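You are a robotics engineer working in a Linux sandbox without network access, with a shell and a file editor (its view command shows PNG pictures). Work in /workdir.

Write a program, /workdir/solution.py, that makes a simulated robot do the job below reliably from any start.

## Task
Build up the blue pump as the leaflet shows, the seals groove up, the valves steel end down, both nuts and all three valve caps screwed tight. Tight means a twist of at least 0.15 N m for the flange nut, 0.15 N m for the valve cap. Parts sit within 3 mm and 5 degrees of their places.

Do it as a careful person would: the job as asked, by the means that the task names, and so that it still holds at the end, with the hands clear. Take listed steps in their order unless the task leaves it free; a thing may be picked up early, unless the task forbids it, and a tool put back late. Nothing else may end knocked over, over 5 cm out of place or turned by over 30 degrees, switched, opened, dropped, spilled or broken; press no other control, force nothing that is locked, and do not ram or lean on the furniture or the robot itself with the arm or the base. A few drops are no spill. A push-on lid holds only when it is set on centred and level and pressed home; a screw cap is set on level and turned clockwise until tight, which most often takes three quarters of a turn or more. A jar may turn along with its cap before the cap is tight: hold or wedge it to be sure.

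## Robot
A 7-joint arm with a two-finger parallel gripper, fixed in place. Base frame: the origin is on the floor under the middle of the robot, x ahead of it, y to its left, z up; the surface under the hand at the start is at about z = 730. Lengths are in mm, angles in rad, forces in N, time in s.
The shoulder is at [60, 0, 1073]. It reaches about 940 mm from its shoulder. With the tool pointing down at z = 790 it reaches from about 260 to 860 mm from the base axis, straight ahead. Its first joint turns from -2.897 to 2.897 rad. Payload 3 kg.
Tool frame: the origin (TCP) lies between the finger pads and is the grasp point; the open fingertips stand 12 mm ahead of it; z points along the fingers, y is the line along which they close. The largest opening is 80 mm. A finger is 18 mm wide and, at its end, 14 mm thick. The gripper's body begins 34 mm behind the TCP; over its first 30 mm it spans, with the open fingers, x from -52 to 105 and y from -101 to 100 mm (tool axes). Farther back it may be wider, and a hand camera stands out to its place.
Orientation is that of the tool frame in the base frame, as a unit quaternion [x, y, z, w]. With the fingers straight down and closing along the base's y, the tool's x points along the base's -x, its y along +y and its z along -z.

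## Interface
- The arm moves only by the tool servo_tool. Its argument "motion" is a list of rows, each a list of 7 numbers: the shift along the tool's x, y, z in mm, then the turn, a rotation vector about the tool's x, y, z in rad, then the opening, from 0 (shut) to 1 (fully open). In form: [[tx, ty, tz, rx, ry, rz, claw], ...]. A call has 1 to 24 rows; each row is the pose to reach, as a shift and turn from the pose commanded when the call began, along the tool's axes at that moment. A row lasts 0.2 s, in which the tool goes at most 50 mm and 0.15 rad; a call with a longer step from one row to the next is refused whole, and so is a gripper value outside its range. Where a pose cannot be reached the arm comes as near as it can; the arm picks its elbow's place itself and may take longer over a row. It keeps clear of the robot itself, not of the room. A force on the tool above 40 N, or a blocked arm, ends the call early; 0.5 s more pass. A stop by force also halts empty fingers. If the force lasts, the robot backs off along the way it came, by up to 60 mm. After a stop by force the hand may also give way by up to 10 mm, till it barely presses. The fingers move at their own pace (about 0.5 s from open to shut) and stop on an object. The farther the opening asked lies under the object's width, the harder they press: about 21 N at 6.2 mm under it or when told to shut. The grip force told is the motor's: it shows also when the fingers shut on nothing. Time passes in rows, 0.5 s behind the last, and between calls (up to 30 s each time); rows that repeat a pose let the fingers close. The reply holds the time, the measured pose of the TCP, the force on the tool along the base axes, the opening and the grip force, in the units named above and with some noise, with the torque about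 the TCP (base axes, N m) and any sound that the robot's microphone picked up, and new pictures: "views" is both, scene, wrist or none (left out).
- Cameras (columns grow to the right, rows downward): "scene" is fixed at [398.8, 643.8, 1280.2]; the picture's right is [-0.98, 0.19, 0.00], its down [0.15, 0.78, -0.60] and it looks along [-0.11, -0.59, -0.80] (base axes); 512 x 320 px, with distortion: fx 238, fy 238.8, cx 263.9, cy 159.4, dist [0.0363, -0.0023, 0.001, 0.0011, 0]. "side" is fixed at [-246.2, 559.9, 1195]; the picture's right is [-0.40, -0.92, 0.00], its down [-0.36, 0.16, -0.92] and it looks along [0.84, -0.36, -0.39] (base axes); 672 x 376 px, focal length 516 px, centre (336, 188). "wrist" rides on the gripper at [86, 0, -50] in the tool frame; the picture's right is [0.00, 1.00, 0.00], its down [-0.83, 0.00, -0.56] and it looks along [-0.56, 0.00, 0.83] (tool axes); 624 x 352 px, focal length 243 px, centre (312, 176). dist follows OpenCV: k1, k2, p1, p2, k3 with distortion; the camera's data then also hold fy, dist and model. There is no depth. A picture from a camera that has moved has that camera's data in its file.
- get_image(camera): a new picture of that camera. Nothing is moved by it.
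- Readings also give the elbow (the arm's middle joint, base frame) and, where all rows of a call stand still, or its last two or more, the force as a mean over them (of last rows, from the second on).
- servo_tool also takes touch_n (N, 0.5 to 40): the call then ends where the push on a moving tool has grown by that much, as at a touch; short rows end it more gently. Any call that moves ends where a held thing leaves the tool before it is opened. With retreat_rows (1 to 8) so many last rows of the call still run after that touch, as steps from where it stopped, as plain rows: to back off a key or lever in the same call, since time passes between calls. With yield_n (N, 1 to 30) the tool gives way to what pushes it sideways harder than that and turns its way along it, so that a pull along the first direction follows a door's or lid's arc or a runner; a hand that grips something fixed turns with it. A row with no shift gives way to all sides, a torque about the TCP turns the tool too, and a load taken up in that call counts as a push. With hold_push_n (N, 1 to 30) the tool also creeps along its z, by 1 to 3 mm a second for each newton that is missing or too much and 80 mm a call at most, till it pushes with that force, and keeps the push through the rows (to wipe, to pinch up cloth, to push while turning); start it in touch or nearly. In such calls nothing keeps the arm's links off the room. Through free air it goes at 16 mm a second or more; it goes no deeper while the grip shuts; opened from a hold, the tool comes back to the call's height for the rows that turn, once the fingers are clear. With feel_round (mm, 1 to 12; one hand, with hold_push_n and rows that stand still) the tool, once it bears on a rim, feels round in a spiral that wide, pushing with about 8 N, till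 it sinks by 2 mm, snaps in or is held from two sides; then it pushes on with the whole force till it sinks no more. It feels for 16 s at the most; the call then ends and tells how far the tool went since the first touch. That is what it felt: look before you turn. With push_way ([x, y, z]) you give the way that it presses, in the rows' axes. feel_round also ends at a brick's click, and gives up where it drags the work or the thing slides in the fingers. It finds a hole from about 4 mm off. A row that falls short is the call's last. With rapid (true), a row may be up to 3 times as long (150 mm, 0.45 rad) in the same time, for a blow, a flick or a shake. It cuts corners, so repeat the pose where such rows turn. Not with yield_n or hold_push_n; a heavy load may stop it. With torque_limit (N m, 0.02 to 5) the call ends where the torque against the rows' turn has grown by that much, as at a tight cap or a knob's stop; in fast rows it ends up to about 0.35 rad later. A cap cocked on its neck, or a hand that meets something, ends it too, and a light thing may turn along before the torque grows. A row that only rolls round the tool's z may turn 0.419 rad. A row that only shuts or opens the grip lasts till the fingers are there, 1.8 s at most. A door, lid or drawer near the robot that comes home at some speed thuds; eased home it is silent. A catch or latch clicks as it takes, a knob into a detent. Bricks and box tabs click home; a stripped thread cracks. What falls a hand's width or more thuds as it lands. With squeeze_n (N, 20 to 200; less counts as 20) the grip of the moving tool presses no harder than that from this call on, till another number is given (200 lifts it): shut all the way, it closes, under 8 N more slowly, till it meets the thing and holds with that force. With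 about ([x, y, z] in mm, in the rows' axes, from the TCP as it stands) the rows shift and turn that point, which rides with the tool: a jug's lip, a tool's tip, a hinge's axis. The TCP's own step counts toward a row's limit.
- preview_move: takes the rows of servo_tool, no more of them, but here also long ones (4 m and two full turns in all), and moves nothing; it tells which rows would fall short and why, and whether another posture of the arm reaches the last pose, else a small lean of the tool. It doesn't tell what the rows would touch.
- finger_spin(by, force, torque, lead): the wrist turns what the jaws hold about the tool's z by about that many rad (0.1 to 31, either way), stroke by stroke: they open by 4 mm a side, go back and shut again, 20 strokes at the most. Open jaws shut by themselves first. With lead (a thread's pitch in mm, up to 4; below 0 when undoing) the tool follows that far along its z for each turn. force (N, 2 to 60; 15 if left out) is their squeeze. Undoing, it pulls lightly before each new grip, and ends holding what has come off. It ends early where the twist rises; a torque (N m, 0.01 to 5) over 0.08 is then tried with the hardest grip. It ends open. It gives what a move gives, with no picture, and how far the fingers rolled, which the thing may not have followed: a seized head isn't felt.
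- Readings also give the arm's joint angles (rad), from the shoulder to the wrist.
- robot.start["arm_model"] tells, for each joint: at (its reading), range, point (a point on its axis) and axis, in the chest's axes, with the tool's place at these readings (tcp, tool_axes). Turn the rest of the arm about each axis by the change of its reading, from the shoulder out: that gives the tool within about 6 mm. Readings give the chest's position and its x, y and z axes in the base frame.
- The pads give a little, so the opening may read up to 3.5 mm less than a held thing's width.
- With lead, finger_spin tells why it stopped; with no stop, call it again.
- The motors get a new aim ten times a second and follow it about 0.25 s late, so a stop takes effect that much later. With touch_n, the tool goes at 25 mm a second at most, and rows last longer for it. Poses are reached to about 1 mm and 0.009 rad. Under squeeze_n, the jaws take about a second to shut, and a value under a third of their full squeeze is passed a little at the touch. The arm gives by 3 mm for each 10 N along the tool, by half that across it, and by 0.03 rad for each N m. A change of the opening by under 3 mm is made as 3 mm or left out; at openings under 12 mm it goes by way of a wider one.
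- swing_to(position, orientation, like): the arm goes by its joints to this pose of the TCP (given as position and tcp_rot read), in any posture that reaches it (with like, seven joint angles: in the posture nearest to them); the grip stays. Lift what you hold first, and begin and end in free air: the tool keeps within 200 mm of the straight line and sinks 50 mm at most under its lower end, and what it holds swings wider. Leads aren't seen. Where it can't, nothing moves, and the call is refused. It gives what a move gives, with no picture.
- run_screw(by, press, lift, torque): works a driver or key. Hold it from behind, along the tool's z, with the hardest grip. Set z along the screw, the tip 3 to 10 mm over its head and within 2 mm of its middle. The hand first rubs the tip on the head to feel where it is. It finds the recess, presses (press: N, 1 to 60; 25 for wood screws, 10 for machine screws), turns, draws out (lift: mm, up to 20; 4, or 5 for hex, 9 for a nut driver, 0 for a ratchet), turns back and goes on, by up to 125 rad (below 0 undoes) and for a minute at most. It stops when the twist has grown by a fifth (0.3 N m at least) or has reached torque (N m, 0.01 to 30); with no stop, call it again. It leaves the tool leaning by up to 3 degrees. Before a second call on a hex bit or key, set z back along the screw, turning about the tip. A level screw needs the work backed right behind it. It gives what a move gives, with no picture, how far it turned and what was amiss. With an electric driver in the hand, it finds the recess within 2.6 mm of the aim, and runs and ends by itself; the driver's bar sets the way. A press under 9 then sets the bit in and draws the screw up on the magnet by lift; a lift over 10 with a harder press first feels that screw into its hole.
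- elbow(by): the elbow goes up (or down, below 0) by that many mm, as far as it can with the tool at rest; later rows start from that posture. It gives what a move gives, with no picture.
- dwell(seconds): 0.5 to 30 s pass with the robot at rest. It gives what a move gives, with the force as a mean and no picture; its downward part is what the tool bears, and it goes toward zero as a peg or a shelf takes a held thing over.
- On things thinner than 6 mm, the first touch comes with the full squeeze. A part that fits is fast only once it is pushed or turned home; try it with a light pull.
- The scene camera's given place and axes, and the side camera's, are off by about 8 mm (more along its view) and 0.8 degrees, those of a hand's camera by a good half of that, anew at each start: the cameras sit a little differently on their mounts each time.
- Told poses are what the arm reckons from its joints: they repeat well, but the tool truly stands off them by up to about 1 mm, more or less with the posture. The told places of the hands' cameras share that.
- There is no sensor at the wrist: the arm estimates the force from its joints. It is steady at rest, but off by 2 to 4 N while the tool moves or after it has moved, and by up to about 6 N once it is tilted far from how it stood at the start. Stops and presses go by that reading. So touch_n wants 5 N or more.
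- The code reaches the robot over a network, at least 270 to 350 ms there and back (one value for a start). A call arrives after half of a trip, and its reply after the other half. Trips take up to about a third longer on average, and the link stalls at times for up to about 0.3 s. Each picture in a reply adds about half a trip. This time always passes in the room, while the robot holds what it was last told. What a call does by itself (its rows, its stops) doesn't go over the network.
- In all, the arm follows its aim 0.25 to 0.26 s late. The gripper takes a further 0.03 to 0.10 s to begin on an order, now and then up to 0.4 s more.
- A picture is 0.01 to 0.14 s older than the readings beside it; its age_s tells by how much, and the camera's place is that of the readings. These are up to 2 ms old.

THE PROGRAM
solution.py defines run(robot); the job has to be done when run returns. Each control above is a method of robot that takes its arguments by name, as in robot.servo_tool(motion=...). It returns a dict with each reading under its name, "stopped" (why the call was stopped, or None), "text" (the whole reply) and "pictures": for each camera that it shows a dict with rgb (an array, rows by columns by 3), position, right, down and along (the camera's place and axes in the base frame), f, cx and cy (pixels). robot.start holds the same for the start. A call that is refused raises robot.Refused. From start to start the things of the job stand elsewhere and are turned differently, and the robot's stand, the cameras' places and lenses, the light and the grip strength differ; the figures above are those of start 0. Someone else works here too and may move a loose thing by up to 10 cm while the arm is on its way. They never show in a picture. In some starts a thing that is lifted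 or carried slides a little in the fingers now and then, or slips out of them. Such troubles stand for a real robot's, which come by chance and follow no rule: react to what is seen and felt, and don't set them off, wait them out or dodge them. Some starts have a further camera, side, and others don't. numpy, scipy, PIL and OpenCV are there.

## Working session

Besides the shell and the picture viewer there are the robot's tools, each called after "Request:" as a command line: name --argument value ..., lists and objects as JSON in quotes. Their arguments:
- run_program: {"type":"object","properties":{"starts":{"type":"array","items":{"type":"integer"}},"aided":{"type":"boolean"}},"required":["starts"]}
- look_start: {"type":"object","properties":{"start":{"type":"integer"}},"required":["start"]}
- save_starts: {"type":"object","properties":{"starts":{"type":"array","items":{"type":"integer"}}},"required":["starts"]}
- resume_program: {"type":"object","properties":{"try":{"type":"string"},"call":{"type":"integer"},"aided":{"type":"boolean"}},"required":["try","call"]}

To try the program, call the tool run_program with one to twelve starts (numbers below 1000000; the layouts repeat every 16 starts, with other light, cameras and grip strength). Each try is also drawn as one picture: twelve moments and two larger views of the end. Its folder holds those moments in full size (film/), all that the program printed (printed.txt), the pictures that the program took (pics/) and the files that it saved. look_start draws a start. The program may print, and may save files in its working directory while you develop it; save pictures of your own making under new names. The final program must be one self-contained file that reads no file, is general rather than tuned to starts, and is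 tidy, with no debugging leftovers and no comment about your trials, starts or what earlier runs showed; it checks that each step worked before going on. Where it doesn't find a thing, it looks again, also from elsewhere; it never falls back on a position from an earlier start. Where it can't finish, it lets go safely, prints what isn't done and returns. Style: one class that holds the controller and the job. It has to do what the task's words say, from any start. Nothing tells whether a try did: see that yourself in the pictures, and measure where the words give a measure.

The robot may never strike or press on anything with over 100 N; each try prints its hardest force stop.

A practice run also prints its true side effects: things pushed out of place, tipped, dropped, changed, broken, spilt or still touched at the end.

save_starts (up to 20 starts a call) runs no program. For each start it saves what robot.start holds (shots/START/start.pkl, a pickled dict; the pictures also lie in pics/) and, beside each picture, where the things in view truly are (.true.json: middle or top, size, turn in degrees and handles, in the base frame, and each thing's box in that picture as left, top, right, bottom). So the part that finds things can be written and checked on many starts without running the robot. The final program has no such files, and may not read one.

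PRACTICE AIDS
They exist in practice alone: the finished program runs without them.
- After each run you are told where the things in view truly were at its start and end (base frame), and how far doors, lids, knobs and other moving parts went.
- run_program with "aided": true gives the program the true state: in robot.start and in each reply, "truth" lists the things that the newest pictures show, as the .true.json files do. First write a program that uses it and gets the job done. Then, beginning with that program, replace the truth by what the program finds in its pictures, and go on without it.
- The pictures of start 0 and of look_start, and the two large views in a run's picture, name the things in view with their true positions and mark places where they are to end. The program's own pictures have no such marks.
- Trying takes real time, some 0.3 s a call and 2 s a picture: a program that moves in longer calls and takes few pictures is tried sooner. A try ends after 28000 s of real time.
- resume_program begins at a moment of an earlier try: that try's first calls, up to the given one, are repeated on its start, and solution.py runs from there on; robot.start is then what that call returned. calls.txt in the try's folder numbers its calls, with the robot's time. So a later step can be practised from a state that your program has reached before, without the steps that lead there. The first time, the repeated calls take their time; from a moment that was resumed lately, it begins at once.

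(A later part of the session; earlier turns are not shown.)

```bash
cd /workdir; cat src/c_cam.py src/d_see.py
```

```text
    # -------------------------------------------------------------- cameras

    def snap(self):
        """A picture from the hand camera, taken at rest."""
        picture = self.robot.get_image(camera='wrist')['pictures']['wrist']
        left, _, right = np.linalg.svd(np.stack([picture[k] for k in ('right', 'down', 'along')], 1))
        view = SimpleNamespace(
            rgb=np.asarray(picture['rgb']), eye=np.array(picture['position'], float), axes=left @ right,
            f=picture['f'], centre=np.array([picture['cx'], picture['cy']]) - 0.5)
        view.clear = self.finger_mask(view)
        return view

    def camera(self, view, mount=None):
        """The camera's true place and its 3 x 4 projection matrix."""
        mount = self.mount if mount is None else mount
        eye = view.eye + view.axes @ mount[:3]
        f = view.f * (1 + mount[6])
        lens = np.array([[f, 0, view.centre[0]], [0, f, view.centre[1]], [0, 0, 1]])
        matrix = lens @ (view.axes @ turn(mount[3:6])).T
        return eye, np.hstack([matrix, -matrix @ eye[:, None]])

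    def project(self, view, points, mount=None):
        matrix = self.camera(view, mount)[1]
        image = points @ matrix[:, :3].T + matrix[:, 3]
        return image[..., :2] / np.maximum(image[..., 2:], 1.0)

    def finger_mask(self, view):
        """1 where the fingers do not cover the picture."""
        mask = np.ones(view.rgb.shape[:2], np.uint8)
        slack = 1.5 if self.mount.any() else 8.0
        for side in (-1, 1):
            corners = [(x, side * (self.width / 2 + y), z)
                       for x in (-10 - slack, 10 + slack)
                       for y, z in ((-slack, 12 + slack), (15 + slack, 12 + slack), (28 + slack, -18),
                                    (-slack, -40), (30 + slack, -40))]
            pixels = self.project(view, self.position + np.array(corners) @ self.axes.T)
            cv2.fillConvexPoly(mask, cv2.convexHull(np.round(pixels).astype(np.int32)), 0)
        return mask

    def grid(self, centre, half_across, half_along, cell, back=None):
        """A level grid round `centre`: rows run toward the bench's back, columns to its left."""
        back = heading(self.back if back is None else back)
        left = np.cross(UP, back)
        rows, columns = round(half_across / cell), round(half_along / cell)
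        return SimpleNamespace(origin=at_height(centre, 0) - cell * (rows * back + columns * left), cell=cell,
                               down=cell * back, right=cell * left, shape=(2 * rows + 1, 2 * columns + 1))

    @staticmethod
    def place_of(grid, row, column):
        return grid.origin + row * grid.down + column * grid.right

    @staticmethod
    def cell_of(grid, points):
        offset = (points - grid.origin) / grid.cell ** 2
        return offset @ grid.down, offset @ grid.right

    def homography(self, view, grid, z):
        plane = np.vstack([np.stack([grid.right, grid.down, grid.origin + z * UP], 1), [0, 0, 1]])
        return self.camera(view)[1] @ plane

    def flatten(self, view, image, grid, z):
        """Lays an image of this view onto the grid at height z."""
        return cv2.warpPerspective(image, self.homography(view, grid, z), grid.shape[::-1],
                                   flags=cv2.INTER_LINEAR | cv2.WARP_INVERSE_MAP)

    @staticmethod
    def nearest_edges(view, pixels, normals, reach):
        """How far along its normal each pixel has to go to lie on an edge, and whether there is one."""
        if not hasattr(view, 'smooth'):
            view.smooth = cv2.GaussianBlur(view.rgb.astype(np.float32), (0, 0), 0.6)
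        steps = np.arange(-reach - 1, reach + 1.01, 0.25)
        profile = 0
        for aside in (-1, 0, 1):
            spots = (pixels + aside * normals[:, ::-1] * [1, -1])[:, None] + normals[:, None] * steps[:, None]
            spots = spots.astype(np.float32)
            profile = profile + cv2.remap(view.smooth, spots[..., 0], spots[..., 1], cv2.INTER_CUBIC) / 3
        slope = np.linalg.norm(profile[:, 4:] - profile[:, :-4], axis=2)
        before, here, after, steps = slope[:, :-2], slope[:, 1:-1], slope[:, 2:], steps[3:-3]
        merit = np.where((here >= after) & (here > before), np.sqrt(here) * np.exp(-2 * (steps / reach) ** 2), 0)
        best = np.arange(len(pixels)), merit.argmax(1)
        fine = (before[best] - after[best]) / (2 * (before[best] - 2 * here[best] + after[best]) - 1e-9)
        found = (merit[best] > 0) & (here[best] > 1.5 + 0.04 * profile.mean((1, 2)))
        return steps[best[1]] + 0.25 * np.clip(fine, -1, 1), found

    def fit(self, views, edges, pose, slack, reaches, mount_slack=None):
        """Moves a model till its edges lie on those in the views.

        `edges(eye)` gives the model's edges in its own frame. `pose` is x, y, z, tip about x and y, and yaw;
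        `slack` tells how far each may be off (0 holds it). With `mount_slack` the camera is calibrated too.
        Returns the pose and the share of the edge points in sight that were matched.
        """
        start = np.concatenate([pose, self.mount])
        slack = np.concatenate([slack, np.zeros(7) if mount_slack is None else mount_slack])
        free = np.flatnonzero(slack)
        values, share = start.copy(), 0.0

        def axes_of(v):
            return turn([v[3], v[4], 0]) @ turn(v[5] * UP)

        def pixels_of(v, view, points):
            return self.project(view, v[:3] + points @ axes_of(v).T, v[6:])

        for reach in reaches:
            matches, in_sight = [], 0
            for view in views:
                model = edges((self.camera(view, values[6:])[0] - values[:3]) @ axes_of(values))
                pixels = pixels_of(values, view, model[:, :3])
                inside = np.all((pixels > 4) & (pixels < np.array(view.clear.shape[::-1]) - 5), 1)
                inside[inside] = view.clear[tuple(np.round(pixels[inside]).astype(int).T[::-1])] > 0
                if not inside.any():
                    continue
                model, pixels = model[inside], pixels[inside]
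                tangents = pixels_of(values, view, model[:, :3] + 0.1 * model[:, 3:]) - pixels
                normals = tangents[:, ::-1] * [1, -1] / np.linalg.norm(tangents, axis=1, keepdims=True)
                offsets, found = self.nearest_edges(view, pixels, normals, reach)
                matches.append((view, model[found, :3], (pixels + normals * offsets[:, None])[found], normals[found]))
                in_sight += len(model)

            def misfit(v):
                return np.concatenate([((pixels_of(v, view, points) - goal) * normal).sum(1)
                                       for view, points, goal, normal in matches])

            if sum(len(match[1]) for match in matches) < 8:
                return start[:6], 0.0
            error = misfit(values)
            slopes = np.stack([(misfit(values + 1e-3 * slack[k] * np.eye(13)[k]) - error) / 1e-3 for k in free], 1)
            drift = (values - start)[free] / slack[free]
            change = np.zeros(len(free))
            for _ in range(12):
                weight = 1 / (1 + ((error + slopes @ change) / (0.2 * reach)) ** 2) ** 2
                change = np.linalg.solve(slopes.T @ (slopes * weight[:, None]) + np.eye(len(free)),
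                                         -slopes.T @ (weight * error) - drift)
            values[free] += change * slack[free]
            share = np.sum(abs(error + slopes @ change) < 0.8) / in_sight
        self.mount = values[6:]
        return values[:6], share

    # ----------------------------------------------------------------- pump

    def pump_guesses(self):
        """Places in the scene camera's picture with something blue amid green, the likeliest first."""
        picture = self.robot.get_image(camera='scene')['pictures']['scene']
        cell = 4.0
        x, y = np.meshgrid(np.arange(-100, 950, cell), np.arange(-850, 850, cell), indexing='ij')
        points = np.stack([x, y, np.full_like(x, BENCH + 25)], -1).reshape(-1, 3) - picture['position']
        points = points @ np.stack([picture[k] for k in ('right', 'down', 'along')], 1)
        points[:, 2] = np.maximum(points[:, 2], 0.4 * np.linalg.norm(points[:, :2], axis=1))
        lens = np.array([[picture['f'], 0, picture['cx']], [0, picture.get('fy', picture['f']), picture['cy']],
                         [0, 0, 1]], float)
        pixels = cv2.projectPoints(points, LEVEL, LEVEL, lens, np.array(picture.get('dist', [0.0] * 5), float))[0]
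        flat = cv2.remap(np.asarray(picture['rgb']), pixels.reshape(*x.shape, 2).astype(np.float32), None,
                         cv2.INTER_LINEAR)
        red, green, blue = cv2.split(np.log(cv2.GaussianBlur(flat.astype(np.float32), (0, 0), 0.7) + 6))
        bluish = ramp(blue - red, 0.15, 0.45) * ramp(blue - green, 0.03, 0.18)
        greenish = ((green - red > 0.05) & (green - blue > 0.05)).astype(np.float32)
        merit = cv2.GaussianBlur(bluish, (0, 0), 45 / cell) * cv2.GaussianBlur(greenish, (0, 0), 70 / cell) ** 2
        merit[abs(np.hypot(x - SHOULDER[0], y) - 540) > 220] = 0
        guesses = []
        for _ in range(5):
            best = np.unravel_index(merit.argmax(), merit.shape)
            guesses.append(np.array([x[best], y[best], BENCH]))
            merit[np.hypot(x - x[best], y - y[best]) < 170] = -1
        return guesses

    def spot_pump(self, view, near):
        """The pose of the best match for a pale plate between two blue flanks."""
        grid = self.grid(near, 260, 260, 2.5, back=0.0)
        flat = self.flatten(view, view.rgb, grid, PLATE - 4).astype(np.float32)
        red, green, blue = cv2.split(np.log(cv2.GaussianBlur(flat, (0, 0), 0.7) + 6))
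        light, bluish = (red + green + blue) / 3, ramp(blue - red, 0, 0.4)
        greenish = ramp(green - (red + blue) / 2, 0, 0.2)
        x, y = np.meshgrid(*[np.arange(-130, 131, grid.cell)] * 2, indexing='ij')
        best = (-np.inf,)
        for yaw in np.radians(np.arange(-90, 90, 3)):
            across, along = abs(x * math.cos(yaw) + y * math.sin(yaw)), abs(y * math.cos(yaw) - x * math.sin(yaw))
            top, sides, ends = [(zone / zone.sum()).astype(np.float32) for zone in (
                (across < 23) & (along < 106), (abs(across - 31) < 5) & (along < 75),
                (across < 23) & (abs(along - 117) < 8))]
            merit = (cv2.filter2D(np.minimum(light, 5.0), -1, top - 0.7 * sides - 0.3 * ends)
                     + cv2.filter2D(bluish, -1, 1.5 * sides - top) - cv2.filter2D(greenish, -1, top + 0.5 * sides))
            cell = np.unravel_index(merit.argmax(), merit.shape)
            if merit[cell] > best[0]:
                best = merit[cell], np.array([*self.place_of(grid, *cell)[:2], BENCH, 0, 0, yaw])
        return best[1]

    def on_bench(self, across, along, z):
        """A point given from the pump's middle: toward the bench's back, and to its left."""
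        return at_height(self.pump + across * heading(self.back) + along * heading(self.back + math.pi / 2), z)

    def set_pump(self, pose):
        self.pump = pose[:3]
        self.back = wrap(pose[5] if heading(pose[5]) @ self.pump > 0 else pose[5] + math.pi)

    def look_from(self, position, yaw, pitch=0.0):
        twist = np.clip(self.unwrap(yaw, position) - bearing(position), -1.8, 2.85)
        self.go(position, bearing(position) + twist, pitched(pitch))
        return self.snap()

    def calibrate(self, views, pose):
        """Fits the pump's pose and the camera's mount, taking the views in one by one. Starts over from
        other guesses of the mount till the edges match."""
        chance = np.random.default_rng(0)
        best = 0.0, pose, self.mount
        for attempt in range(15):
            self.mount = 0.6 * min(attempt, 1) * MOUNT_SLACK * chance.normal(size=7)
            fitted = pose
            for count in range(1, len(views) + 1):
                fitted, share = self.fit(views[:count], pump_edges, fitted, [15, 15, 0, 0, 0, 0.05], (9, 6, 4, 3),
                                         MOUNT_SLACK)
            if share > best[0]:
                best = share, fitted, self.mount
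            if attempt >= 2 and best[0] > 0.7:
                break
        share, pose, self.mount = best
        DBG('calib', attempt, pose, share, self.mount)
        if share < 0.55:
            raise RuntimeError('the hand camera could not be calibrated on the pump')
        return pose

    def find_pump(self):
        """Finds the pump and, on its edges, calibrates the hand camera."""
        self.opening = 0.0
        for guess in self.pump_guesses():
            yaw = bearing(guess)
            self.mount = np.zeros(7)
            view = self.look_from(at_height(guess - 70 * heading(yaw), 1050), yaw, 0.3)
            pose, _ = self.fit([view], pump_edges, self.spot_pump(view, guess), [20, 20, 20, 0, 0, 0.1], (5, 3))
            pose, share = self.fit([view], pump_edges, pose, [9, 9, 9, 0.02, 0.02, 0.05], (3, 2))
            DBG('guess', guess, pose, share)
            if share > 0.5:
                break
        else:
            raise RuntimeError('the pump was not found')
        pose[2:5] = BENCH, 0, 0
        self.set_pump(pose)
        views = [view]
        for turned, across, z, pitch in ((0, -40, 960, 0.4), (-0.9, 0, 930, 0.1), (0.9, 0, 930, 0.1),
                                         (1.57, 0, 940, 0.4), (2.4, 0, 930, 0.1), (3.14, 10, 940, 0.3)):
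            views.append(self.look_from(self.on_bench(across, 0, z), self.back + turned, pitch))
        pose = self.calibrate(views, pose)
        self.set_pump(pose)
        self.opening = 70.0
        for turned, along, z in ((3.14, 0, 885), (1.57, 50, 885), (1.57, 50, 848), (1.57, 0, 885), (0, 0, 885),
                                 (-1.57, 0, 885), (-1.57, -50, 848), (-1.57, -50, 885)):
            views.append(self.look_from(self.on_bench(0, along, z), self.back + turned))
        pose, share = self.fit(views[1:], pump_edges, pose, [5, 5, 0, 0, 0, 0.02], (4, 3, 2, 2, 2), MOUNT_SLACK)
        self.set_pump(pose)
        DBG('calib', pose, share, self.mount)
        return views

    # ---------------------------------------------------------------- bench

    @staticmethod
    def tones(view):
        """Lightness, greenness and warmth of each pixel."""
        red, green, blue = cv2.split(np.log(cv2.GaussianBlur(view.rgb.astype(np.float32), (0, 0), 0.7) + 6))
        return cv2.merge([(red + green + blue) / 3, green - (red + blue) / 2, red - blue])

    def learn_mat(self, views):
        """Takes the mat's colour from round the pump."""
        grid = self.grid(self.pump, 150, 220, 4.0)
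        tones = np.concatenate([self.flatten(view, self.tones(view), grid, BENCH)
                                [self.flatten(view, view.clear, grid, BENCH) > 0] for view in views])
        self.mat = np.median(tones[tones[:, 1] > 0.06], 0)

    def contrast(self, view):
        """Gives the view `tone`, the colour against that of the mat near by, and `solid`: 1 where it is no mat."""
        if hasattr(view, 'solid'):
            return
        tones = self.tones(view)
        greenish = (abs(tones[..., 1] - self.mat[1] - 0.02) < 0.08) & (abs(tones[..., 2] - self.mat[2]) < 0.16)
        weight = greenish = cv2.erode(greenish.astype(np.float32), disc(1)) * view.clear
        mat = tones.copy()
        mat[..., 1:] = self.mat[1:]
        for sigma in (16, 9):
            mat = (blur(tones * weight[..., None], sigma) + 0.02 * mat) / (blur(weight, sigma)[..., None] + 0.02)
            unlike = np.linalg.norm((tones - mat) / np.float32([0.33, 0.065, 0.15]), axis=2)
            weight = greenish * cv2.erode((unlike < 1).astype(np.float32), disc(1))
        view.tone, view.solid = tones - mat, ramp(unlike, 0.8, 1.5).astype(np.float32)

    def built_solids(self):
        """The pump as far as it is built."""
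        on_top = head_solids(PLATE - BENCH) + [box(14, 105, HEAD_TOP - BENCH, STUD_TOP - BENCH)]
        return pump_solids() + (on_top if self.head_on else [])

    def cover(self, view, solids, place, yaw):
        """Takes what these bodies hide out of the view's `open` area."""
        for solid in solids:
            pixels = self.project(view, at_height(place, BENCH) + solid @ turn(yaw * UP).T)
            hull = cv2.convexHull(np.round(np.clip(pixels, -9000, 9000)).astype(np.int32))
            cv2.fillConvexPoly(view.open, hull, 0)
            cv2.polylines(view.open, [hull], True, 0, 4)

    def merged(self, views, image, grid, z):
        """The mean of `image(view)` over the views that see a cell, and the count of these views."""
        total, count = 0, 0
        for view in views:
            seen = self.flatten(view, view.open, grid, z)
            total, count = total + seen * self.flatten(view, image(view), grid, z), count + seen
        return total / np.maximum(count, 0.5), count

    def learn_tape(self, views):
        """Finds the yellow lines on the mat."""
        yellow, _ = self.merged(views, lambda view: np.float32(view.tone[..., 2] > 0.4), self.bench, BENCH)
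        lines = cv2.morphologyEx(np.uint8(yellow > 0.6), cv2.MORPH_CLOSE, np.ones((25, 1)))
        lines = cv2.morphologyEx(lines, cv2.MORPH_OPEN, np.ones((130, 1)))
        self.tape = cv2.dilate(lines, np.ones((81, 3))).astype(np.float32)

    def uncover(self, view):
        """Gives the view `open`: 1 where it can tell whether something lies on the bench."""
        self.contrast(view)
        view.open = view.clear.astype(np.float32)
        self.cover(view, self.built_solids(), self.pump, self.back)

    def hide_tape(self, view):
        tape = cv2.warpPerspective(self.tape, self.homography(view, self.bench, BENCH), view.open.shape[::-1])
        view.open[(tape > 0.1) & (view.tone[..., 2] > 0.05) & (view.tone[..., 0] > -0.1)] = 0

    def placements(self, image, pattern):
        """Poses on the bench at which a pattern matches this map, the best first."""
        x, y = np.meshgrid(*[np.arange(-120, 121, self.bench.cell)] * 2, indexing='ij')
        guesses = []
        for turned in np.radians(np.arange(-90, 90, 4)):
            across, along = x * math.cos(turned) + y * math.sin(turned), y * math.cos(turned) - x * math.sin(turned)
            merit = cv2.filter2D(image, -1, np.float32(pattern(across, along)))
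            cell = np.unravel_index(merit.argmax(), merit.shape)
            guesses.append((merit[cell], [*self.place_of(self.bench, *cell)[:2], BENCH, 0, 0, self.back + turned]))
        DBG('head merits', [round(float(g[0]), 2) for g in sorted(guesses, reverse=True)[:8]])
        return [np.array(pose) for _, pose in sorted(guesses, reverse=True)[:8]]

    def find_head(self, views):
        """The head, if these views show it standing or lying on the bench."""
        pale, _ = self.merged(views, lambda view: np.clip(view.tone[..., 0], -0.5, 0.6) * view.solid
                              - ramp(view.tone[..., 2], 0.25, 0.5), self.bench, BENCH + HEAD_HEIGHT)
        for guess in self.placements(pale, upright_pattern):
            pose, share = self.fit(views, head_edges, guess, [5, 5, 0, 0, 0, 0.06], (4, 3, 2))
            DBG('head', pose, share)
            if share > 0.55:
                return SimpleNamespace(kind=HEAD, place=pose[:3], yaw=pose[5])
        solid, _ = self.merged(views, lambda view: 2 * view.solid - 1, self.bench, BENCH + 28)
        for guess in self.placements(solid, lying_pattern):
            fits = [self.fit(views, lying_edges, guess + [0, 0, 0, 0, 0, flip], [5, 5, 0, 0, 0, 0.06], (6, 4, 3, 2))
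                    for flip in (0, math.pi)]
            pose, share = max(fits, key=lambda fit: fit[1])
            DBG('head lying', guess, pose, [round(float(fit[1]), 2) for fit in fits])
            if share > 0.42:
                return SimpleNamespace(kind=LYING_HEAD, place=pose[:3], yaw=pose[5])
        return None

    def blobs(self, views, grid):
        """Places where all views agree that something small stands on the mat."""
        solid, count = self.merged(views, lambda view: view.solid, grid, BENCH + 3)
        known = np.float32(count > 0.5)
        solid = ramp(solid, 0.55, 0.9) * known
        reach = np.hypot(*np.meshgrid(*[np.arange(-12, 13) * grid.cell] * 2))
        merit = 0
        for radius in (7.5, 10, 13, 16):
            inner, outer = [cv2.filter2D(solid, -1, np.float32(zone / zone.sum()))
                            / np.maximum(cv2.filter2D(known, -1, np.float32(zone / zone.sum())), 0.4)
                            for zone in (reach < radius, abs(reach - radius - 4.5) < 2.5)]
            merit = np.maximum(merit, inner - 1.2 * outer)
        peaks = (merit > 0.45) & (merit == cv2.dilate(merit, disc(16 / grid.cell)))
        return [self.place_of(grid, *cell) + BENCH * UP for cell in np.argwhere(peaks)]

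    def outline_match(self, views, place, kind):
        """How many square mm of blob an upright part of this kind explains, and where it stands best."""
        grid, play = self.grid(place, 64, 64, 1.0), 6
        rings = np.vstack([arc(place + z * UP, radius + 0.8, 20)[:, :3] for radius, z in kind.rings])
        gain = 0
        for view in views:
            eye = self.camera(view)[0]
            shadow = eye + (rings - eye) * ((eye[2] - BENCH) / (eye[2] - rings[:, 2:]))
            corners = np.stack(self.cell_of(grid, shadow)[::-1], 1) - play
            outline = np.zeros(np.array(grid.shape) - 2 * play, np.uint8)
            cv2.fillConvexPoly(outline, cv2.convexHull(np.int32(corners * 16)), 255, cv2.LINE_8, 4)
            signed = self.flatten(view, (2 * view.solid - 1) * view.open, grid, BENCH)
            gain = gain + cv2.matchTemplate(signed, np.float32(outline) / 255, cv2.TM_CCORR) / len(views)
        row, column = np.unravel_index(gain.argmax(), gain.shape)
        return gain[row, column], place + (row - play) * grid.down + (column - play) * grid.right

    def sample(self, view, image, points):
        pixels = self.project(view, points).astype(np.float32)
        return cv2.remap(image, pixels[None], None, cv2.INTER_LINEAR)[0]

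    def top_tone(self, views, place, kind, radius):
        ring = arc(place + kind.height * UP, radius, 16)[:, :3]
        return np.median([self.sample(view, view.tone, ring).mean(0) for view in views], 0)

    def witnesses(self, views, place):
        """The views that show this place best."""
        ring = np.vstack([arc(place + z * UP, 10, 8)[:, :3] for z in (0, 16)])
        rated = [(np.mean(self.sample(view, view.open, ring)), math.dist(view.eye, place), view) for view in views]
        rated = [(seen - distance / 1000, view) for seen, distance, view in rated
                 if seen > 0.45 and math.dist(view.eye[:2], place[:2]) < 1.5 * (view.eye[2] - BENCH)]
        return [view for _, view in sorted(rated, key=lambda pair: -pair[0])[:8]]

    def edge_strength(self, view, points, tangents):
        """From 0 to 1: how sharply the picture changes across these bits of edge."""
        if not hasattr(view, 'slopes'):
            logs = np.log(cv2.GaussianBlur(view.rgb.astype(np.float32), (0, 0), 0.7) + 8)
            view.slopes = [cv2.Sobel(logs, -1, dx, 1 - dx, scale=0.125) for dx in (1, 0)]
        pixels = self.project(view, points)
        way = self.project(view, points + 0.1 * tangents) - pixels
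        way /= np.linalg.norm(way, axis=-1, keepdims=True) + 1e-9
        gx, gy, clear = [cv2.remap(image, pixels.astype(np.float32), None, cv2.INTER_LINEAR)
                         for image in (*view.slopes, view.clear)]
        across = np.linalg.norm(gx * way[..., 1:] - gy * way[..., :1], axis=-1)
        along = np.linalg.norm(gx * way[..., :1] + gy * way[..., 1:], axis=-1)
        slope = np.maximum(across - along, 0)
        return clear * slope / (slope + 0.08), clear

    def pin(self, views, kind, place, play, yaw=None):
        """The exact place of an upright small part that stands within `play` of `place`, its yaw, and how well
        its edges match."""
        steps = np.arange(-play, play + 0.1, 0.5)
        shifts = np.array([(x, y, 0) for x in steps for y in steps])
        best = -1,
        for yaw in np.arange(6) * math.pi / 18 if kind.flats else [0.0]:
            axes, total, count = turn(yaw * UP), 0, 1e-6
            for view in views:
                edges = part_edges(kind, (view.eye - place) @ axes)
                strength, clear = self.edge_strength(view, place + shifts[:, None] + edges[:, :3] @ axes.T,
                                                     edges[:, 3:] @ axes.T)
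                total, count = total + strength.sum(1), count + np.maximum(clear.sum(1), len(edges) / 2)
            merit = total / count
            if merit.max() > best[0]:
                best = merit.max(), [*(place + shifts[merit.argmax()]), 0, 0, yaw]
        pose, share = self.fit(views, lambda eye: part_edges(kind, eye), best[1],
                               [1, 1, 0, 0, 0, 0.1 * bool(kind.flats)], (1.5, 1.5))
        return pose[:3], pose[5], best[0], share

    def identify(self, views, place):
        """What stands at this place, going by its outline, its edges and its colours."""
        thing = SimpleNamespace(kind=UNKNOWN, place=place, yaw=0.0, score=1.42)
        views = self.witnesses(views, place)
        matches = [(*self.outline_match(views, place, kind), kind)
                   for kind in (DOWEL, RETAINER, SEAL, NUT, VALVE, CAP, JET)] if views else []
        most = max([gain for gain, _, _ in matches] + [100])
        for gain, spot, kind in matches:
            if gain < 0.75 * most:
                continue
            spot, yaw, _, share = self.pin(views[:4], kind, spot, 3) if kind is not JET else (spot, 0, 0, 0.55)
            rim = self.top_tone(views, spot, kind, (kind.rings[-1][0] + kind.bore) / 2)
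            looks = np.array([rim[0], rim[2], self.top_tone(views, spot, kind, 2)[0]])
            score = gain / most + share - 2 * abs(looks - np.clip(looks, *kind.looks.T)).sum()
            if score > thing.score:
                thing = SimpleNamespace(kind=kind, place=spot, yaw=yaw, score=score)
        return thing

    @staticmethod
    def side_shadows(big, across, along):
        """The wedges beside the leaflet that it hides from the camera but does not fill."""
        front = across[(big * (across[:, None] > 100)).argmax(0)]
        middle = abs(along) < 100
        slope, offset = np.polyfit(along[middle], front[middle], 1)
        behind = across[:, None] - slope * along - offset
        off_the_edge = along[abs(front - slope * along - offset) > 5]
        ends = off_the_edge[off_the_edge < 0].max(initial=-999), off_the_edge[off_the_edge > 0].min(initial=999)
        if not 300 < ends[1] - ends[0] < 600:
            return np.zeros(big.shape, bool)
        aside = np.maximum(ends[0] - along - slope * behind, along + slope * behind - ends[1])
        return (aside > 2) & (aside < np.minimum(behind + 8, 70)) & (across[:, None] < 290)

    def map_bench(self, views):
        """Maps the big things round the work: a wall, leaflets that lean back, and low things at the side."""
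        solid, count = self.merged(views, lambda view: view.solid, self.bench, BENCH + 3)
        across, along = [(np.arange(size) - size // 2) * self.bench.cell for size in self.bench.shape]
        taken = np.uint8(np.where(count > 0.5, solid > 0.8, across[:, None] > 150))
        big = taken * cv2.dilate(cv2.morphologyEx(taken, cv2.MORPH_OPEN, disc(10)), disc(4))
        heights, upright = np.float32(100 * big), big * ~self.side_shadows(big, across, along)
        rising = 0
        for row in np.flatnonzero(across > 100):
            heights[row] = rising = upright[row] * (rising + 1.9 * self.bench.cell)
        off_the_bench = (across < 0) & (big[:, abs(along) < 200].mean(1) > 0.8)
        heights[across < across[off_the_bench].max(initial=-999) + 14] = 0
        heights[:, big[abs(across + 50) < 150].mean(0) > 0.95] = 1000
        self.fixed, self.bare = heights, 1 - big

    def missing(self, kind):
        return sum(step.kind is kind for step, _ in self.to_do)

    def read_bench(self, views):
        """Lists the loose things that these views show and maps the rest."""
        for view in views:
            self.uncover(view)
        if self.tape is None:
            self.learn_tape(views)
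        head = None if self.head_on else self.find_head(views)
        for view in views:
            self.hide_tape(view)
            if head:
                self.cover(view, solids_of(head.kind), head.place, head.yaw)
        self.map_bench(views)
        things = sorted((self.identify(views, place) for place in self.blobs(views, self.bench)),
                        key=lambda thing: -thing.score)
        for step in STEPS:
            for surplus in [thing for thing in things if thing.kind is step.kind][self.missing(step.kind):]:
                surplus.kind = UNKNOWN
        self.things = things + [head] * bool(head)
        DBG(THINGS(self))
```

```bash
cd /workdir; cat src/e_plan.py; cat src/dev.py; cat x/pre.py
```

```text
    # ------------------------------------------------------------- planning

    def height_map(self, without=()):
        """How tall everything on the bench is."""
        bodies = [(solid, self.pump, self.back) for solid in self.built_solids()]
        for thing in self.things:
            if not any(thing is other for other in without):
                bodies += [(solid, thing.place, thing.yaw) for solid in solids_of(thing.kind)]
        heights = np.zeros_like(self.fixed)
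        for solid, place, yaw in sorted(bodies, key=lambda body: body[0][:, 2].max()):
            cells = np.stack(self.cell_of(self.bench, place + solid @ turn(yaw * UP).T)[::-1], 1)
            cv2.fillConvexPoly(heights, cv2.convexHull(np.int32(np.round(cells))), solid[:, 2].max())
        return np.maximum(heights, self.fixed)

    def grown(self, heights, margin):
        wider = cv2.dilate(heights, disc(margin / self.bench.cell))
        return wider + (wider > 0) * min(0.7 * margin, 6)

    def clears(self, heights, position, axes, points):
        points = np.vstack([position + points @ axes.T, wrist_points(position, axes)])
        cells = np.clip(np.round(self.cell_of(self.bench, points)).astype(int).T, 0, np.array(heights.shape) - 1)
        return np.all(points[:, 2] - BENCH > heights[tuple(cells.T)])

    def choose(self, poses, opening, without=()):
        """The best of these poses, each given as position, yaw, lean and cost. None if all of them hit something."""
        heights, points = self.height_map(without), hand_points(opening)
        rooms = [(worth, self.grown(heights, margin))
                 for margin, worth in ((2, 0), (4, 6), (6, 8.5), (8, 10), (12, 11.5), (18, 12))]
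        best = None
        for position, yaw, lean, cost in sorted(poses, key=lambda pose: pose[3]):
            if best and 12 - cost < best.merit:
                break
            axes, twist = tool_axes(yaw, lean), abs(self.unwrap(yaw, position) - bearing(position) - 0.79)
            strain = max(0, stretch(position, axes) - 703)
            if twist > 2.62 or strain > 10:
                continue
            cost += 8 * sum(math.dist(position, grip.position) < 12 and abs(wrap(yaw - grip.yaw)) < 0.3
                            and math.dist(lean, grip.lean) < 0.15 for grip in self.failed)
            for worth, room in rooms:
                if not self.clears(room, position, axes, points):
                    break
                merit = worth - cost - 0.5 * twist - 4 * max(0, twist - 2) - 0.7 * strain
                if best is None or merit > best.merit:
                    best = SimpleNamespace(position=position, yaw=yaw, lean=lean, opening=opening, merit=merit,
                                           worth=worth)
        return best

    def plan_grip(self, thing, without=()):
        """How to take a thing: with the hand upright if there is room and reach for that, else leaning."""
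        kind = thing.kind
        opening = kind.grip_width + 13
        if kind.big:
            return self.choose([(thing.place + (kind.grip_height + higher) * UP, thing.yaw + side,
                                 np.array([roll, 0, 0]), 0.4 * higher + 25 * abs(roll) + 2 * math.ceil(abs(roll) / 0.2))
                                for side in (-math.pi / 2, math.pi / 2) for higher in ((0, 3, 6) if kind is HEAD else [0])
                                for roll in (0, -0.09, 0.09, -0.17, 0.17, -0.26, 0.26)], opening, [thing, *without])
        opening += 3 * bool(kind.flats)
        points, poses = hand_points(opening), []
        for roll in 0.08 * np.arange(-3, 4):
            for pitch in 0.1 * np.arange(-4, 8):
                lean = np.array([roll, pitch, 0])
                lowest = max(kind.grip_height, 1.5 - (points @ tool_axes(0, lean)[2]).min())
                for height in (lowest, lowest + 3):
                    overlap = kind.height - height + FINGERTIP * math.cos(pitch) - abs(roll) * kind.grip_width / 2
                    cost = 4 * lean.any() + 6 * abs(pitch) + 25 * abs(roll) + (height - lowest) + max(0, 5 - overlap)
                    if overlap > 2.5:
                        poses += [(thing.place + height * UP, thing.yaw + turned, lean,
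                                   cost + 2 * abs(wrap(6 * turned)) * bool(kind.flats))
                                  for turned in np.radians(np.arange(0, 360, 5))]
        return self.choose(poses, opening, [thing, *without])

    def hindered(self, thing):
        """How many of the parts that are due before this thing could not be taken with it on the bench."""
        due = [step.kind for step, _ in self.to_do]
        due = due[:next((k for k, kind in enumerate(due) if kind is thing.kind), 0)]
        parts = [part for part in self.things if any(part.kind is kind for kind in due)
                 and math.dist(part.place, thing.place) < thing.kind.radius + (190 if thing.kind.big else 110)]
        self.things.append(thing)
        grips = [(self.plan_grip(part), part.kind is due[0]) for part in parts]
        self.things.pop()
        return sum(1 + 2 * urgent for grip, urgent in grips if not (grip and grip.worth))

    def free_spot(self, held):
        """Where to stand the held thing so that the upright hand can take it: the hand's pose, and the thing there."""
        free = np.uint8(self.height_map() == 0) & self.bare
        room = np.minimum(cv2.distanceTransform(free, cv2.DIST_L2, 5) * self.bench.cell, 70)
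        if held.kind.big:
            room = cv2.erode(room, np.ones((1, round(170 / self.bench.cell))))
        across, along = np.meshgrid(*[(np.arange(size) - size // 2) * self.bench.cell for size in self.bench.shape],
                                    indexing='ij')
        merit = np.where((abs(across + 60) < 145) & (abs(along) < 230) & (room > held.kind.radius + 4),
                         room + 20 - 0.03 * np.hypot(across + 100, along), 0)
        yaws = (-math.pi / 2, math.pi / 2) if held.kind.big else np.radians(np.arange(0, 360, 10))
        spots = []
        while merit.max() > 0 and len(spots) < 14 and all(flaws for flaws, _, _ in spots):
            cell = np.unravel_index(merit.argmax(), merit.shape)
            merit[np.hypot(across - across[cell], along - along[cell]) < 30] = 0
            place = at_height(self.place_of(self.bench, *cell), BENCH)
            pose = self.choose([(place + held.height * UP, self.back + yaw, held.grip.lean, 0) for yaw in yaws],
                               held.grip.opening)
            if pose:
                thing = SimpleNamespace(kind=held.kind, place=place, yaw=pose.yaw + held.turned)
                grip = self.plan_grip(thing)
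                if grip:
                    spots.append((self.hindered(thing) + 2 * grip.lean.any() + (min(pose.worth, grip.worth) < 6),
                                  pose, thing))
        if not spots:
            raise RuntimeError(f'there is no room to put the {held.kind.name} down')
        DBG('spots', [int(s[0]) for s in spots])
        return min(spots, key=lambda spot: spot[0])[1:]

    def tipping_pose(self, held):
        """A pose of the hand, leaning away from the robot or sideways, in which the head that it holds lying stands
        on the rim of its foot. None if there is no room."""
        free = cv2.erode(np.uint8(self.height_map() == 0) & self.bare, disc(3))
        footprint = np.array([(x, y, 0) for x in range(-45, 46, 10) for y in range(-105, 106, 10)])
        lean = np.array([math.copysign(TIPPING, math.sin(held.turned)), 0, 0])
        from_rim = turn([0, -TIPPING, 0]) @ [HEAD_HEIGHT / 2, 0, held.height - 2]
        poses = []
        for across in range(-200, -40, 8):
            for along in range(-200, 201, 16):
                rim = self.on_bench(across, along, BENCH)
                for top in self.back + np.radians(np.arange(60, 301, 15)):
                    cells = np.round(self.cell_of(self.bench, rim + footprint @ turn(top * UP).T)).astype(int)
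                    if math.cos(top - bearing(rim)) < 0.3 and free[tuple(cells)].all():
                        poses.append((rim + turn(top * UP) @ from_rim, top - held.turned, lean,
                                      0.01 * math.hypot(across + 130, along)))
        return self.choose(poses, HEAD_HEIGHT + 4)

    def next_pick(self, kind):
        """The part of this kind that is easiest to take, or a thing that has to make room for one; and its grip."""
        parts = [thing for thing in self.things if thing.kind.name == kind.name]
        plans = [(grip.merit, part, grip) for part in parts for grip in [self.plan_grip(part)] if grip]
        if not any(grip.worth for _, _, grip in plans):
            for part in parts:
                for other in self.things:
                    if other is not part and other.kind.grip_width and math.dist(other.place, part.place) < 170:
                        after, grip = self.plan_grip(part, [other]), self.plan_grip(other)
                        if after and grip:
                            plans.append((min(after.merit, grip.merit) - 3, other, grip))
        return max(plans, key=lambda plan: plan[0], default=(0, None, None))[1:]


# ---- development logging ----
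import pickle as _pk, time as _tm
np.set_printoptions(precision=2,suppress=True,linewidth=200)
_out=[]
_NM={'dowel':'hollow dowel','retainer':'seal retainer','seal':'cup seal','nut':'flange nut','valve':'cage valve','cap':'valve cap','head':'alloy pump head'}
def DBG(*x):
    s=' '.join(str(np.round(v,2)) if isinstance(v,(float,np.floating)) else str(v) for v in x)
    if s: _out.append(s)
def _true(kind,near):
    T=_L.truth or []
    T=[t for t in (T['things'] if isinstance(T,dict) else T) if t['name']==_NM[kind.name]]
    return min(T,key=lambda t:np.linalg.norm(np.array(t['centre'])-near),default=None)
def TR(kind,near):
    t=_true(kind,near)
    return t and f"true {t['centre']} yaw {t['yaw']} tilt {t['tilt']} z {t['foot_top_z']}"
def INHAND(job,tag,site=None):
    if not _L.aided: return f'  inhand {tag} w {job.width} f {job.squeeze}'
    v=job.snap(); t=_true(job.held.kind,job.position); s=''
    if t: s=f"tool {(np.array(t['centre'])-job.position)@job.axes} tilt {t['tilt']} yaw {t['yaw']}"
    if site is not None:
        if job.head_on: pose,share=job.fit([v],head_edges,[*job.pump[:2],PLATE,0,0,job.back],[3,3,0,0,0,.01],(4,3,2,2))
        else: pose,share=job.fit([v],pump_edges,[*job.pump,0,0,job.back],[3,3,0,0,0,.01],(4,3,2,2))
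        s+=f" refit {(pose[:3]-job.pump)[:2]} {np.degrees(pose[5]-job.back):.2f} {share:.2f}"
    return f'  inhand {tag} #{len(_L.calls)-1} w {job.width} f {job.squeeze} {s}'
def THINGS(job):
    s='things '+' '.join(f'{t.kind.name[:3]}({t.place[0]:.0f},{t.place[1]:.0f})'+(f'{t.score:.1f}' if getattr(t,'score',2)<1.6 else '') for t in job.things)
    return s
def FITTED(job,kind,along):
    if not _L.aided: return ''
    job.snap(); site=job.on_bench(0,along,820)
    return f'FITTED {kind.name} {along} site {site[:2]} {TR(kind,site)} t {_L.calls[-2][2].get("time_s")}'
class _Log:
    def __init__(s,robot):
        s._r=robot; s.start=robot.start; s.Refused=robot.Refused; s.calls=[('start',{},robot.start)]
        s.truth=robot.start.get('truth'); s.aided=s.truth is not None; s.odd=set()
    def __getattr__(s,name):
        f=getattr(s._r,name)
        def g(**kw):
            try: r=f(**kw)
            except s.Refused as e:
                s.calls.append((name,kw,{'refused':str(e)})); DBG('REFUSED',name,e); raise
            s.calls.append((name,kw,s._strip(r)))
            if name=='get_image':
                s.truth=r.get('truth'); T=s.truth or []
                for t in (T['things'] if isinstance(T,dict) else T):
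                    k=(t['name'],*t['centre'],t['tilt'])
                    if t['tilt']>12 and k not in s.odd: s.odd.add(k); DBG('  !! tilted',len(s.calls)-1,k)
            st=r.get('stopped') or ''
            if 'limit' in st or 'left the' in st or 'block' in st: DBG('  !!',len(s.calls)-1,r['position'],r['gripper_width'],st[:70])
            if 'out of reach' in r.get('text',''): DBG('  !! reach',len(s.calls)-1,r['position'],r['joint angles'])
            for l in r.get('text','').split('\n'):
                if l.startswith('sound') or 'heard' in l: DBG('  !! sound',len(s.calls)-1,l[:100])
            return r
        return g
    def _strip(s,r):
        r=dict(r)
        if r.get('pictures'): r['pictures']={c:{k:v for k,v in p.items() if k!='rgb'} for c,p in r['pictures'].items()}
        return r
    def save(s):
        s.calls[0]=('start',{},s._strip(s.start))
        _pk.dump(s.calls,open('log.pkl','wb')); open('out.txt','w').write('\n'.join(_out)+'\n')
_run=run
def run(robot):
    global _L
    _L=_Log(robot); _out.clear(); t=_tm.time()
    try: _run(_L)
    finally: DBG('wall',_tm.time()-t,'cpu',_tm.process_time()); _L.save()

def SHOW(job,name,tag='',near=None):
    job.snap(); T=_L.truth or []
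    T=[t for t in (T['things'] if isinstance(T,dict) else T) if name in t['name']]
    t=min(T,key=lambda t:np.linalg.norm(np.array(t['centre'])-job.position),default=None)
    DBG('  ',tag,len(_L.calls)-1,job.position,'w',job.width,job.squeeze,t and (t['centre'],t['tilt'],t['foot_top_z']))
    return t
def BEGIN(job):
    views = job.find_pump()[1:7]
    job.learn_mat(views)
    job.bench = job.grid(job.pump, 350, 440, 2.0)
    job.fixed = np.zeros(job.bench.shape, np.float32)
    job.survey(views)
def _run(robot):
    job=PumpBuilder(robot); BEGIN(job); DEV(job)
```

```bash
cd /workdir; cat src/f_job.py
```

```text
    # ------------------------------------------------------------- handling

    def travel(self, position, yaw, lean=LEVEL):
        """Rises, crosses over and comes down to the pose; by way of the pump where the direct way is tight."""
        points, z = hand_points(self.opening), max(TRAVEL, position[2])
        if self.held and self.held.kind.big:
            points, z = np.vstack([points, box(107, 27, -8, HEAD.grip_height + 6)]), max(z, TRAVEL + 25)
        if self.position[2] < z - 3:
            self.to_height(z, 30)
        start, end = (self.position, self.yaw, self.lean), (at_height(position, z), self.unwrap(yaw, position), lean)
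        room = self.grown(self.height_map(), 14)
        if not all(self.clears(room, *pose, points) for pose in self.line(start, end, 20)):
            hub = self.on_bench(-50, 0, z + 10)
            for _, way, tilt in (start, end):
                self.go(hub, bearing(hub) + np.clip(way - bearing(hub), -1.8, 3.3), tilt)
        self.go(*end)
        if z > position[2]:
            self.go(position, yaw, lean, 25)
        DBG('   travel', self.position - position, self.stopped[:60], np.array(_L.calls[-1][2]['joint angles']))

    def survey(self, views=()):
        """Looks over the whole bench, from other places each time, and lists what lies on it."""
        self.travel(self.on_bench(-50, 0, 930), self.back)
        self.opening = 0.0
        views, shift = list(views), (0, 35, -35)[self.surveys % 3]
        self.surveys += 1
        for across, turned, pitch, way in ((-130, 0, 0.3, 1), (-10, 0, 0.3, -1),
                                           (-40, math.pi, 0.3, 1), (80, math.pi, 0.45, -1)):
            if across == -40:
                self.go(self.on_bench(0, -60, 930), self.back + math.pi / 2)
            for along in (-150, 20, 190)[::way]:
                views.append(self.look_from(self.on_bench(across, along + shift, 930), self.back + turned, pitch))
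        self.read_bench(views)

    def refind(self, thing):
        """Takes a close look at a thing and corrects its place. Tells whether it is still there."""
        views = [self.snap()]
        if thing.kind.big:
            edges, least = (head_edges, 0.42) if thing.kind is HEAD else (lying_edges, 0.3)
            pose, share = self.fit(views, edges, [*thing.place, 0, 0, thing.yaw], [4, 4, 0, 0, 0, 0.04], (9, 6, 4, 3, 2))
            place, yaw, there = pose[:3], pose[5], share > least
            DBG('  refind head', (place - thing.place)[:2], 'str 1 share', share, TR(thing.kind, place), 'est', place[:2])
        else:
            place, yaw, strength, share = self.pin(views, thing.kind, thing.place, 5)
            there = strength > 0.47 and share > 0.3
            DBG('  refind', thing.kind.name, (place - thing.place)[:2], 'str', strength, 'share', share, TR(thing.kind, place), 'est', place[:2])
        if there:
            thing.place, thing.yaw = place, yaw
        return there

    def shut_on(self, kind):
        """Closes the jaws: softly on a seal, which has to stay round. Tells whether they hold such a part."""
        for opening in (30, 26, 26) if kind is SEAL else (kind.grip_width + 6, 0):
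            self.opening = opening
            self.stay(5 if kind is SEAL else 2)
        return self.holds(kind)

    def holds(self, kind):
        return kind.grip_width - 2 < self.width < kind.grip_width + 5 and self.squeeze > (0.5 if kind is SEAL else 10)

    def seen_in_hand(self):
        """Where along the tool's x the held part appears to sit."""
        place = self.pin([self.snap()], self.held.kind, self.position - self.held.height * UP, 5)[0]
        return (place - self.position) @ self.axes[:, 0]

    def pick(self, thing, grip):
        """Takes a thing off the bench. Tells whether it is in the jaws."""
        kind, rise = thing.kind, grip.position - thing.place
        DBG('pick', len(_L.calls), kind.name, thing.place[:2], 'yaw', grip.yaw, grip.lean, grip.worth)
        self.opening = grip.opening
        self.travel(grip.position + 50 * UP, grip.yaw, grip.lean)
        if self.refind(thing):
            self.settle(thing.place + rise + 50 * UP, grip.yaw, grip.lean)
            self.to_height(BENCH + kind.height + 22, 12, touch_n=10)
            for _ in range(2):
                if self.go(thing.place + rise, grip.yaw, grip.lean, 3, touch_n=8):
                    break
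            DBG('  down', self.position - thing.place - rise, self.stopped[:50])
            if self.position[2] < grip.position[2] + 2.5:
                self.settle(thing.place + rise, grip.yaw, grip.lean)
                if self.shut_on(kind):
                    DBG('  shut', self.position - thing.place - rise, self.width, self.squeeze, self.stopped[:50])
                    self.things = [other for other in self.things if other is not thing]
                    self.held = SimpleNamespace(kind=kind, height=self.position[2] - BENCH, grip=grip,
                                                turned=thing.yaw - self.yaw)
                    self.held.offset = self.seen_in_hand() if kind is SEAL else 0
                    DBG(INHAND(self, 'shut'))
                    self.to_height(self.position[2] + 15, 5)
                    return True
                DBG('  MISSED', self.width, self.squeeze)
                self.jaws(grip.opening)
        self.failed.append(grip)
        return False

    def let_go(self):
        """Opens the jaws a little and draws them up."""
        self.jaws(self.held.kind.grip_width + 13)
        self.held = None
        self.to_height(self.position[2] + 20, 6)

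    def set_aside(self):
        """Stands the held thing on a free spot. Tells whether it stayed in the jaws till there."""
        pose, thing = self.free_spot(self.held)
        DBG('aside', len(_L.calls), thing.place, pose.yaw, pose.worth)
        self.travel(pose.position + 35 * UP, pose.yaw, pose.lean)
        self.settle(pose.position + 35 * UP, pose.yaw, pose.lean)
        DBG(INHAND(self, 'aside'))
        if not self.holds(thing.kind):
            self.held = None
            return False
        self.to_height(pose.position[2] + 8, 7, touch_n=10)
        self.lower(pose.position[2] - (0.5 if thing.kind is SEAL else 1.5))
        thing.place = at_height(self.position, BENCH)
        self.let_go()
        self.things.append(thing)
        return True

    def draw_clear(self, head):
        """Draws the lying head a little away from the pump, with a fingertip behind its tube in each gap."""
        away = head.yaw + math.pi * (heading(head.yaw) @ (head.place - self.pump) < 0)
        start = at_height(head.place + 15 * heading(head.yaw) - 16.5 * heading(away), BENCH + 51.5)
        pose = self.choose([(start + 8 * heading(away), away + math.pi, pitched(-pitch), 10 * pitch)
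                            for pitch in (0, 0.15, 0.3)], 36, [head])
        DBG('draw', head.place, pose)
        if pose and (self.pump - head.place) @ heading(self.back) < 130:
            self.opening = pose.opening
            self.travel(start + 40 * UP, pose.yaw, pose.lean)
            self.settle(start + 40 * UP, pose.yaw, pose.lean)
            self.lower(start[2])
            self.go(self.position + 35 * heading(away), pose.yaw, pose.lean, 4, touch_n=20)

    def stand_up(self):
        """Rolls the head, held lying, onto the rim of its foot and pushes it on till it drops upright.
        Tells whether there was room for that."""
        pose = self.tipping_pose(self.held)
        DBG('tipping', len(_L.calls), pose)
        if not pose:
            return False
        self.travel(pose.position + 20 * UP, pose.yaw, pose.lean)
        self.settle(pose.position + 20 * UP, pose.yaw, pose.lean)
        DBG(INHAND(self, 'tipping'))
        if self.holds(LYING_HEAD):
            self.lower(pose.position[2] - 3, 6)
            self.opening = pose.opening
            self.go(self.position - 30 * heading(pose.yaw + self.held.turned) + 17 * UP, pose.yaw, 0.6 * pose.lean, 2)
        self.held = None
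        return True

    def fetch(self, kind):
        """Gets a part of this kind into the upright hand."""
        misses = 0
        for _ in range(20):
            thing, grip = self.next_pick(kind)
            lying = next((other for other in self.things if other.kind is LYING_HEAD), None)
            if lying and not (grip and grip.worth):
                self.draw_clear(lying)
            elif thing and self.pick(thing, grip):
                if thing.kind is kind and not grip.lean.any():
                    return
                if not (thing is lying and self.stand_up()) and self.set_aside():
                    continue
            misses += 1
            if misses > 8:
                break
            self.survey()
        raise RuntimeError(f'no {kind.name} could be picked up')

    # ------------------------------------------------------------------ job

    def over(self, along, z):
        """The pose of the hand over a place on the pump."""
        return self.on_bench(0, along, z), self.back + math.pi / 2

    def feel_in(self, step, along):
        """Lowers the held part into its place, trying a little to the side where it meets the rim."""
        rim, release = step.rim + self.held.height, step.release + self.held.height
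        self.to_height(rim + 5, 4, touch_n=8)
        for shift in SEARCH:
            position, yaw = self.over(along, self.position[2])
            self.settle(position + self.axes[:, :2] @ shift, yaw)
            self.lower(release)
            if self.position[2] < rim - 3.5:
                break
            DBG('  RIM', shift, self.position[2] - self.held.height)
            self.to_height(self.position[2] + 3.5, 3.5)
        else:
            return False
        if not step.kind.flats and self.position[2] > release + 4.5:
            self.lower(release, 14)
        return self.position[2] < release + 8 and self.holds(step.kind)

    def spin(self, by):
        reply = self.note(self.robot.finger_spin(by=by, force=40, torque=TIGHT if by > 0 else 3 * TIGHT,
                                                 lead=math.copysign(THREAD_PITCH, by)))
        self.opening = self.width
        DBG('  spin', self.position, reply.get('fingers rolled'), self.stopped[:70], self.width)
        return reply.get('fingers rolled', 0)

    def screw(self, step, along):
        """Turns the nut or cap that has been set on till it is tight. Tells whether it came tight."""
        kind, foot = step.kind, self.position[2] - self.held.height
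        DBG('  set', foot)
        self.held = None
        if math.dist(self.position, self.over(along, self.position[2])[0]) > 1:
            self.jaws(kind.grip_width + 10)
        for _ in range(8):
            if self.squeeze < 5:
                self.settle(self.on_bench(0, along, max(foot, step.seat) + kind.grip_height), self.yaw)
            foot -= self.spin(12) * THREAD_PITCH / (2 * math.pi)
            if 'twist' in self.stopped:
                return True
        return False

    def put_on(self, step, along):
        """Takes the held part to its place and leaves it there, unless it has slid in the jaws or does not go in.
        Tells whether it was screwed tight."""
        held = self.held
        self.travel(*self.over(along, step.rim + held.height + 25))
        DBG(INHAND(self, 'hover', 1))
        if not self.holds(held.kind) or held.kind is SEAL and abs(self.seen_in_hand() - held.offset) > 2.1:
            return False
        if not self.feel_in(step, along):
            self.to_height(step.rim + held.height + 25, 4)
        elif held.kind.flats:
            return self.screw(step, along)
        else:
            self.let_go()
        return False

    def seen_home(self, step, along):
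        self.opening = step.kind.grip_width + 13
        self.go(*self.over(along, max(self.position[2], step.seat + 75)), step=15)
        strength = self.pin([self.snap()], step.kind, self.on_bench(0, along, step.seat), 1)[2]
        DBG('  seen', strength)
        return strength > 0.3

    def press(self, step, along):
        """Presses on the part with the fingertips. Tells how far its top stands above where it belongs;
        None if they meet nothing."""
        home = step.seat + step.kind.height + FINGERTIP
        lowest = max(home - 4.5, step.release + step.kind.grip_height - 1)
        self.to_height(max(self.position[2], step.rim + step.kind.height + FINGERTIP + 6), 8)
        self.opening = step.probe
        self.go(*self.over(along, self.position[2]))
        self.stay(2)
        self.settle(*self.over(along, self.position[2]))
        self.lower(lowest, step.push)
        proud = self.position[2] - home if self.position[2] > lowest + 1.3 else None
        DBG('  press', proud)
        self.to_height(self.position[2] + 10, 5)
        return proud

    def take_back(self, step, along, proud, jammed):
        """Lifts a part off that stands on its place but is not home."""
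        kind = step.kind
        self.jaws(kind.grip_width + 16)
        self.lower(step.seat + proud + kind.grip_height)
        if jammed:
            self.spin(-12)
        if self.shut_on(kind):
            self.held = SimpleNamespace(kind=kind, height=self.position[2] - step.seat - proud, turned=math.pi / 2,
                                        grip=SimpleNamespace(lean=LEVEL, opening=kind.grip_width + 13))
            for _ in range(2):
                if self.to_height(step.rim + self.held.height + 25, 3, touch_n=25):
                    return
        self.held = None
        self.jaws(kind.grip_width + 13)

    def install(self, step, along):
        """Fits one part and makes sure that it is home."""
        kind = step.kind
        for _ in range(6):
            self.fetch(kind)
            tight = self.put_on(step, along)
            if not (self.held and self.holds(kind)):
                self.held = None
                falls_home = kind is DOWEL or kind is RETAINER
                if falls_home and self.seen_home(step, along):
                    return
                proud = self.press(step, along)
                if falls_home and self.seen_home(step, along):
                    return
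                if proud is not None and proud < 2.2:
                    if kind.flats and not tight:
                        raise RuntimeError(f'a {kind.name} does not come tight')
                    return
                if proud is not None:
                    self.take_back(step, along, proud, tight)
            DBG('FAILED', kind.name, along, len(_L.calls))
            if not (self.held and self.set_aside()):
                self.survey()
        raise RuntimeError(f'a {kind.name} could not be fitted')

    def build(self):
        views = self.find_pump()[1:7]
        self.learn_mat(views)
        self.bench = self.grid(self.pump, 350, 440, 2.0)
        self.fixed = np.zeros(self.bench.shape, np.float32)
        self.survey(views)
        while self.to_do:
            step, along = self.to_do[0]
            self.install(step, along)
            self.head_on |= step.kind is HEAD
            self.to_do.pop(0)
            DBG(FITTED(self, step.kind, along))

    def withdraw(self):
        """Puts down what the jaws still hold and takes the hand clear of the work."""
        if self.held and self.holds(self.held.kind):
            try:
                self.set_aside()
            except RuntimeError:
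                self.travel(self.held.grip.position + 30 * UP, self.held.grip.yaw, self.held.grip.lean)
                self.lower(BENCH + self.held.height)
                self.let_go()
        self.to_height(max(self.position[2], TRAVEL + 60), 20)

    def run(self):
        try:
            self.build()
        except (RuntimeError, self.robot.Refused) as trouble:
            left = ', '.join(f'{self.missing(step.kind)} x {step.kind.name}' for step in STEPS if self.missing(step.kind))
            print(f'Stopped, since {trouble}. Not fitted: {left}.')
        self.withdraw()


def run(robot):
    PumpBuilder(robot).run()
```

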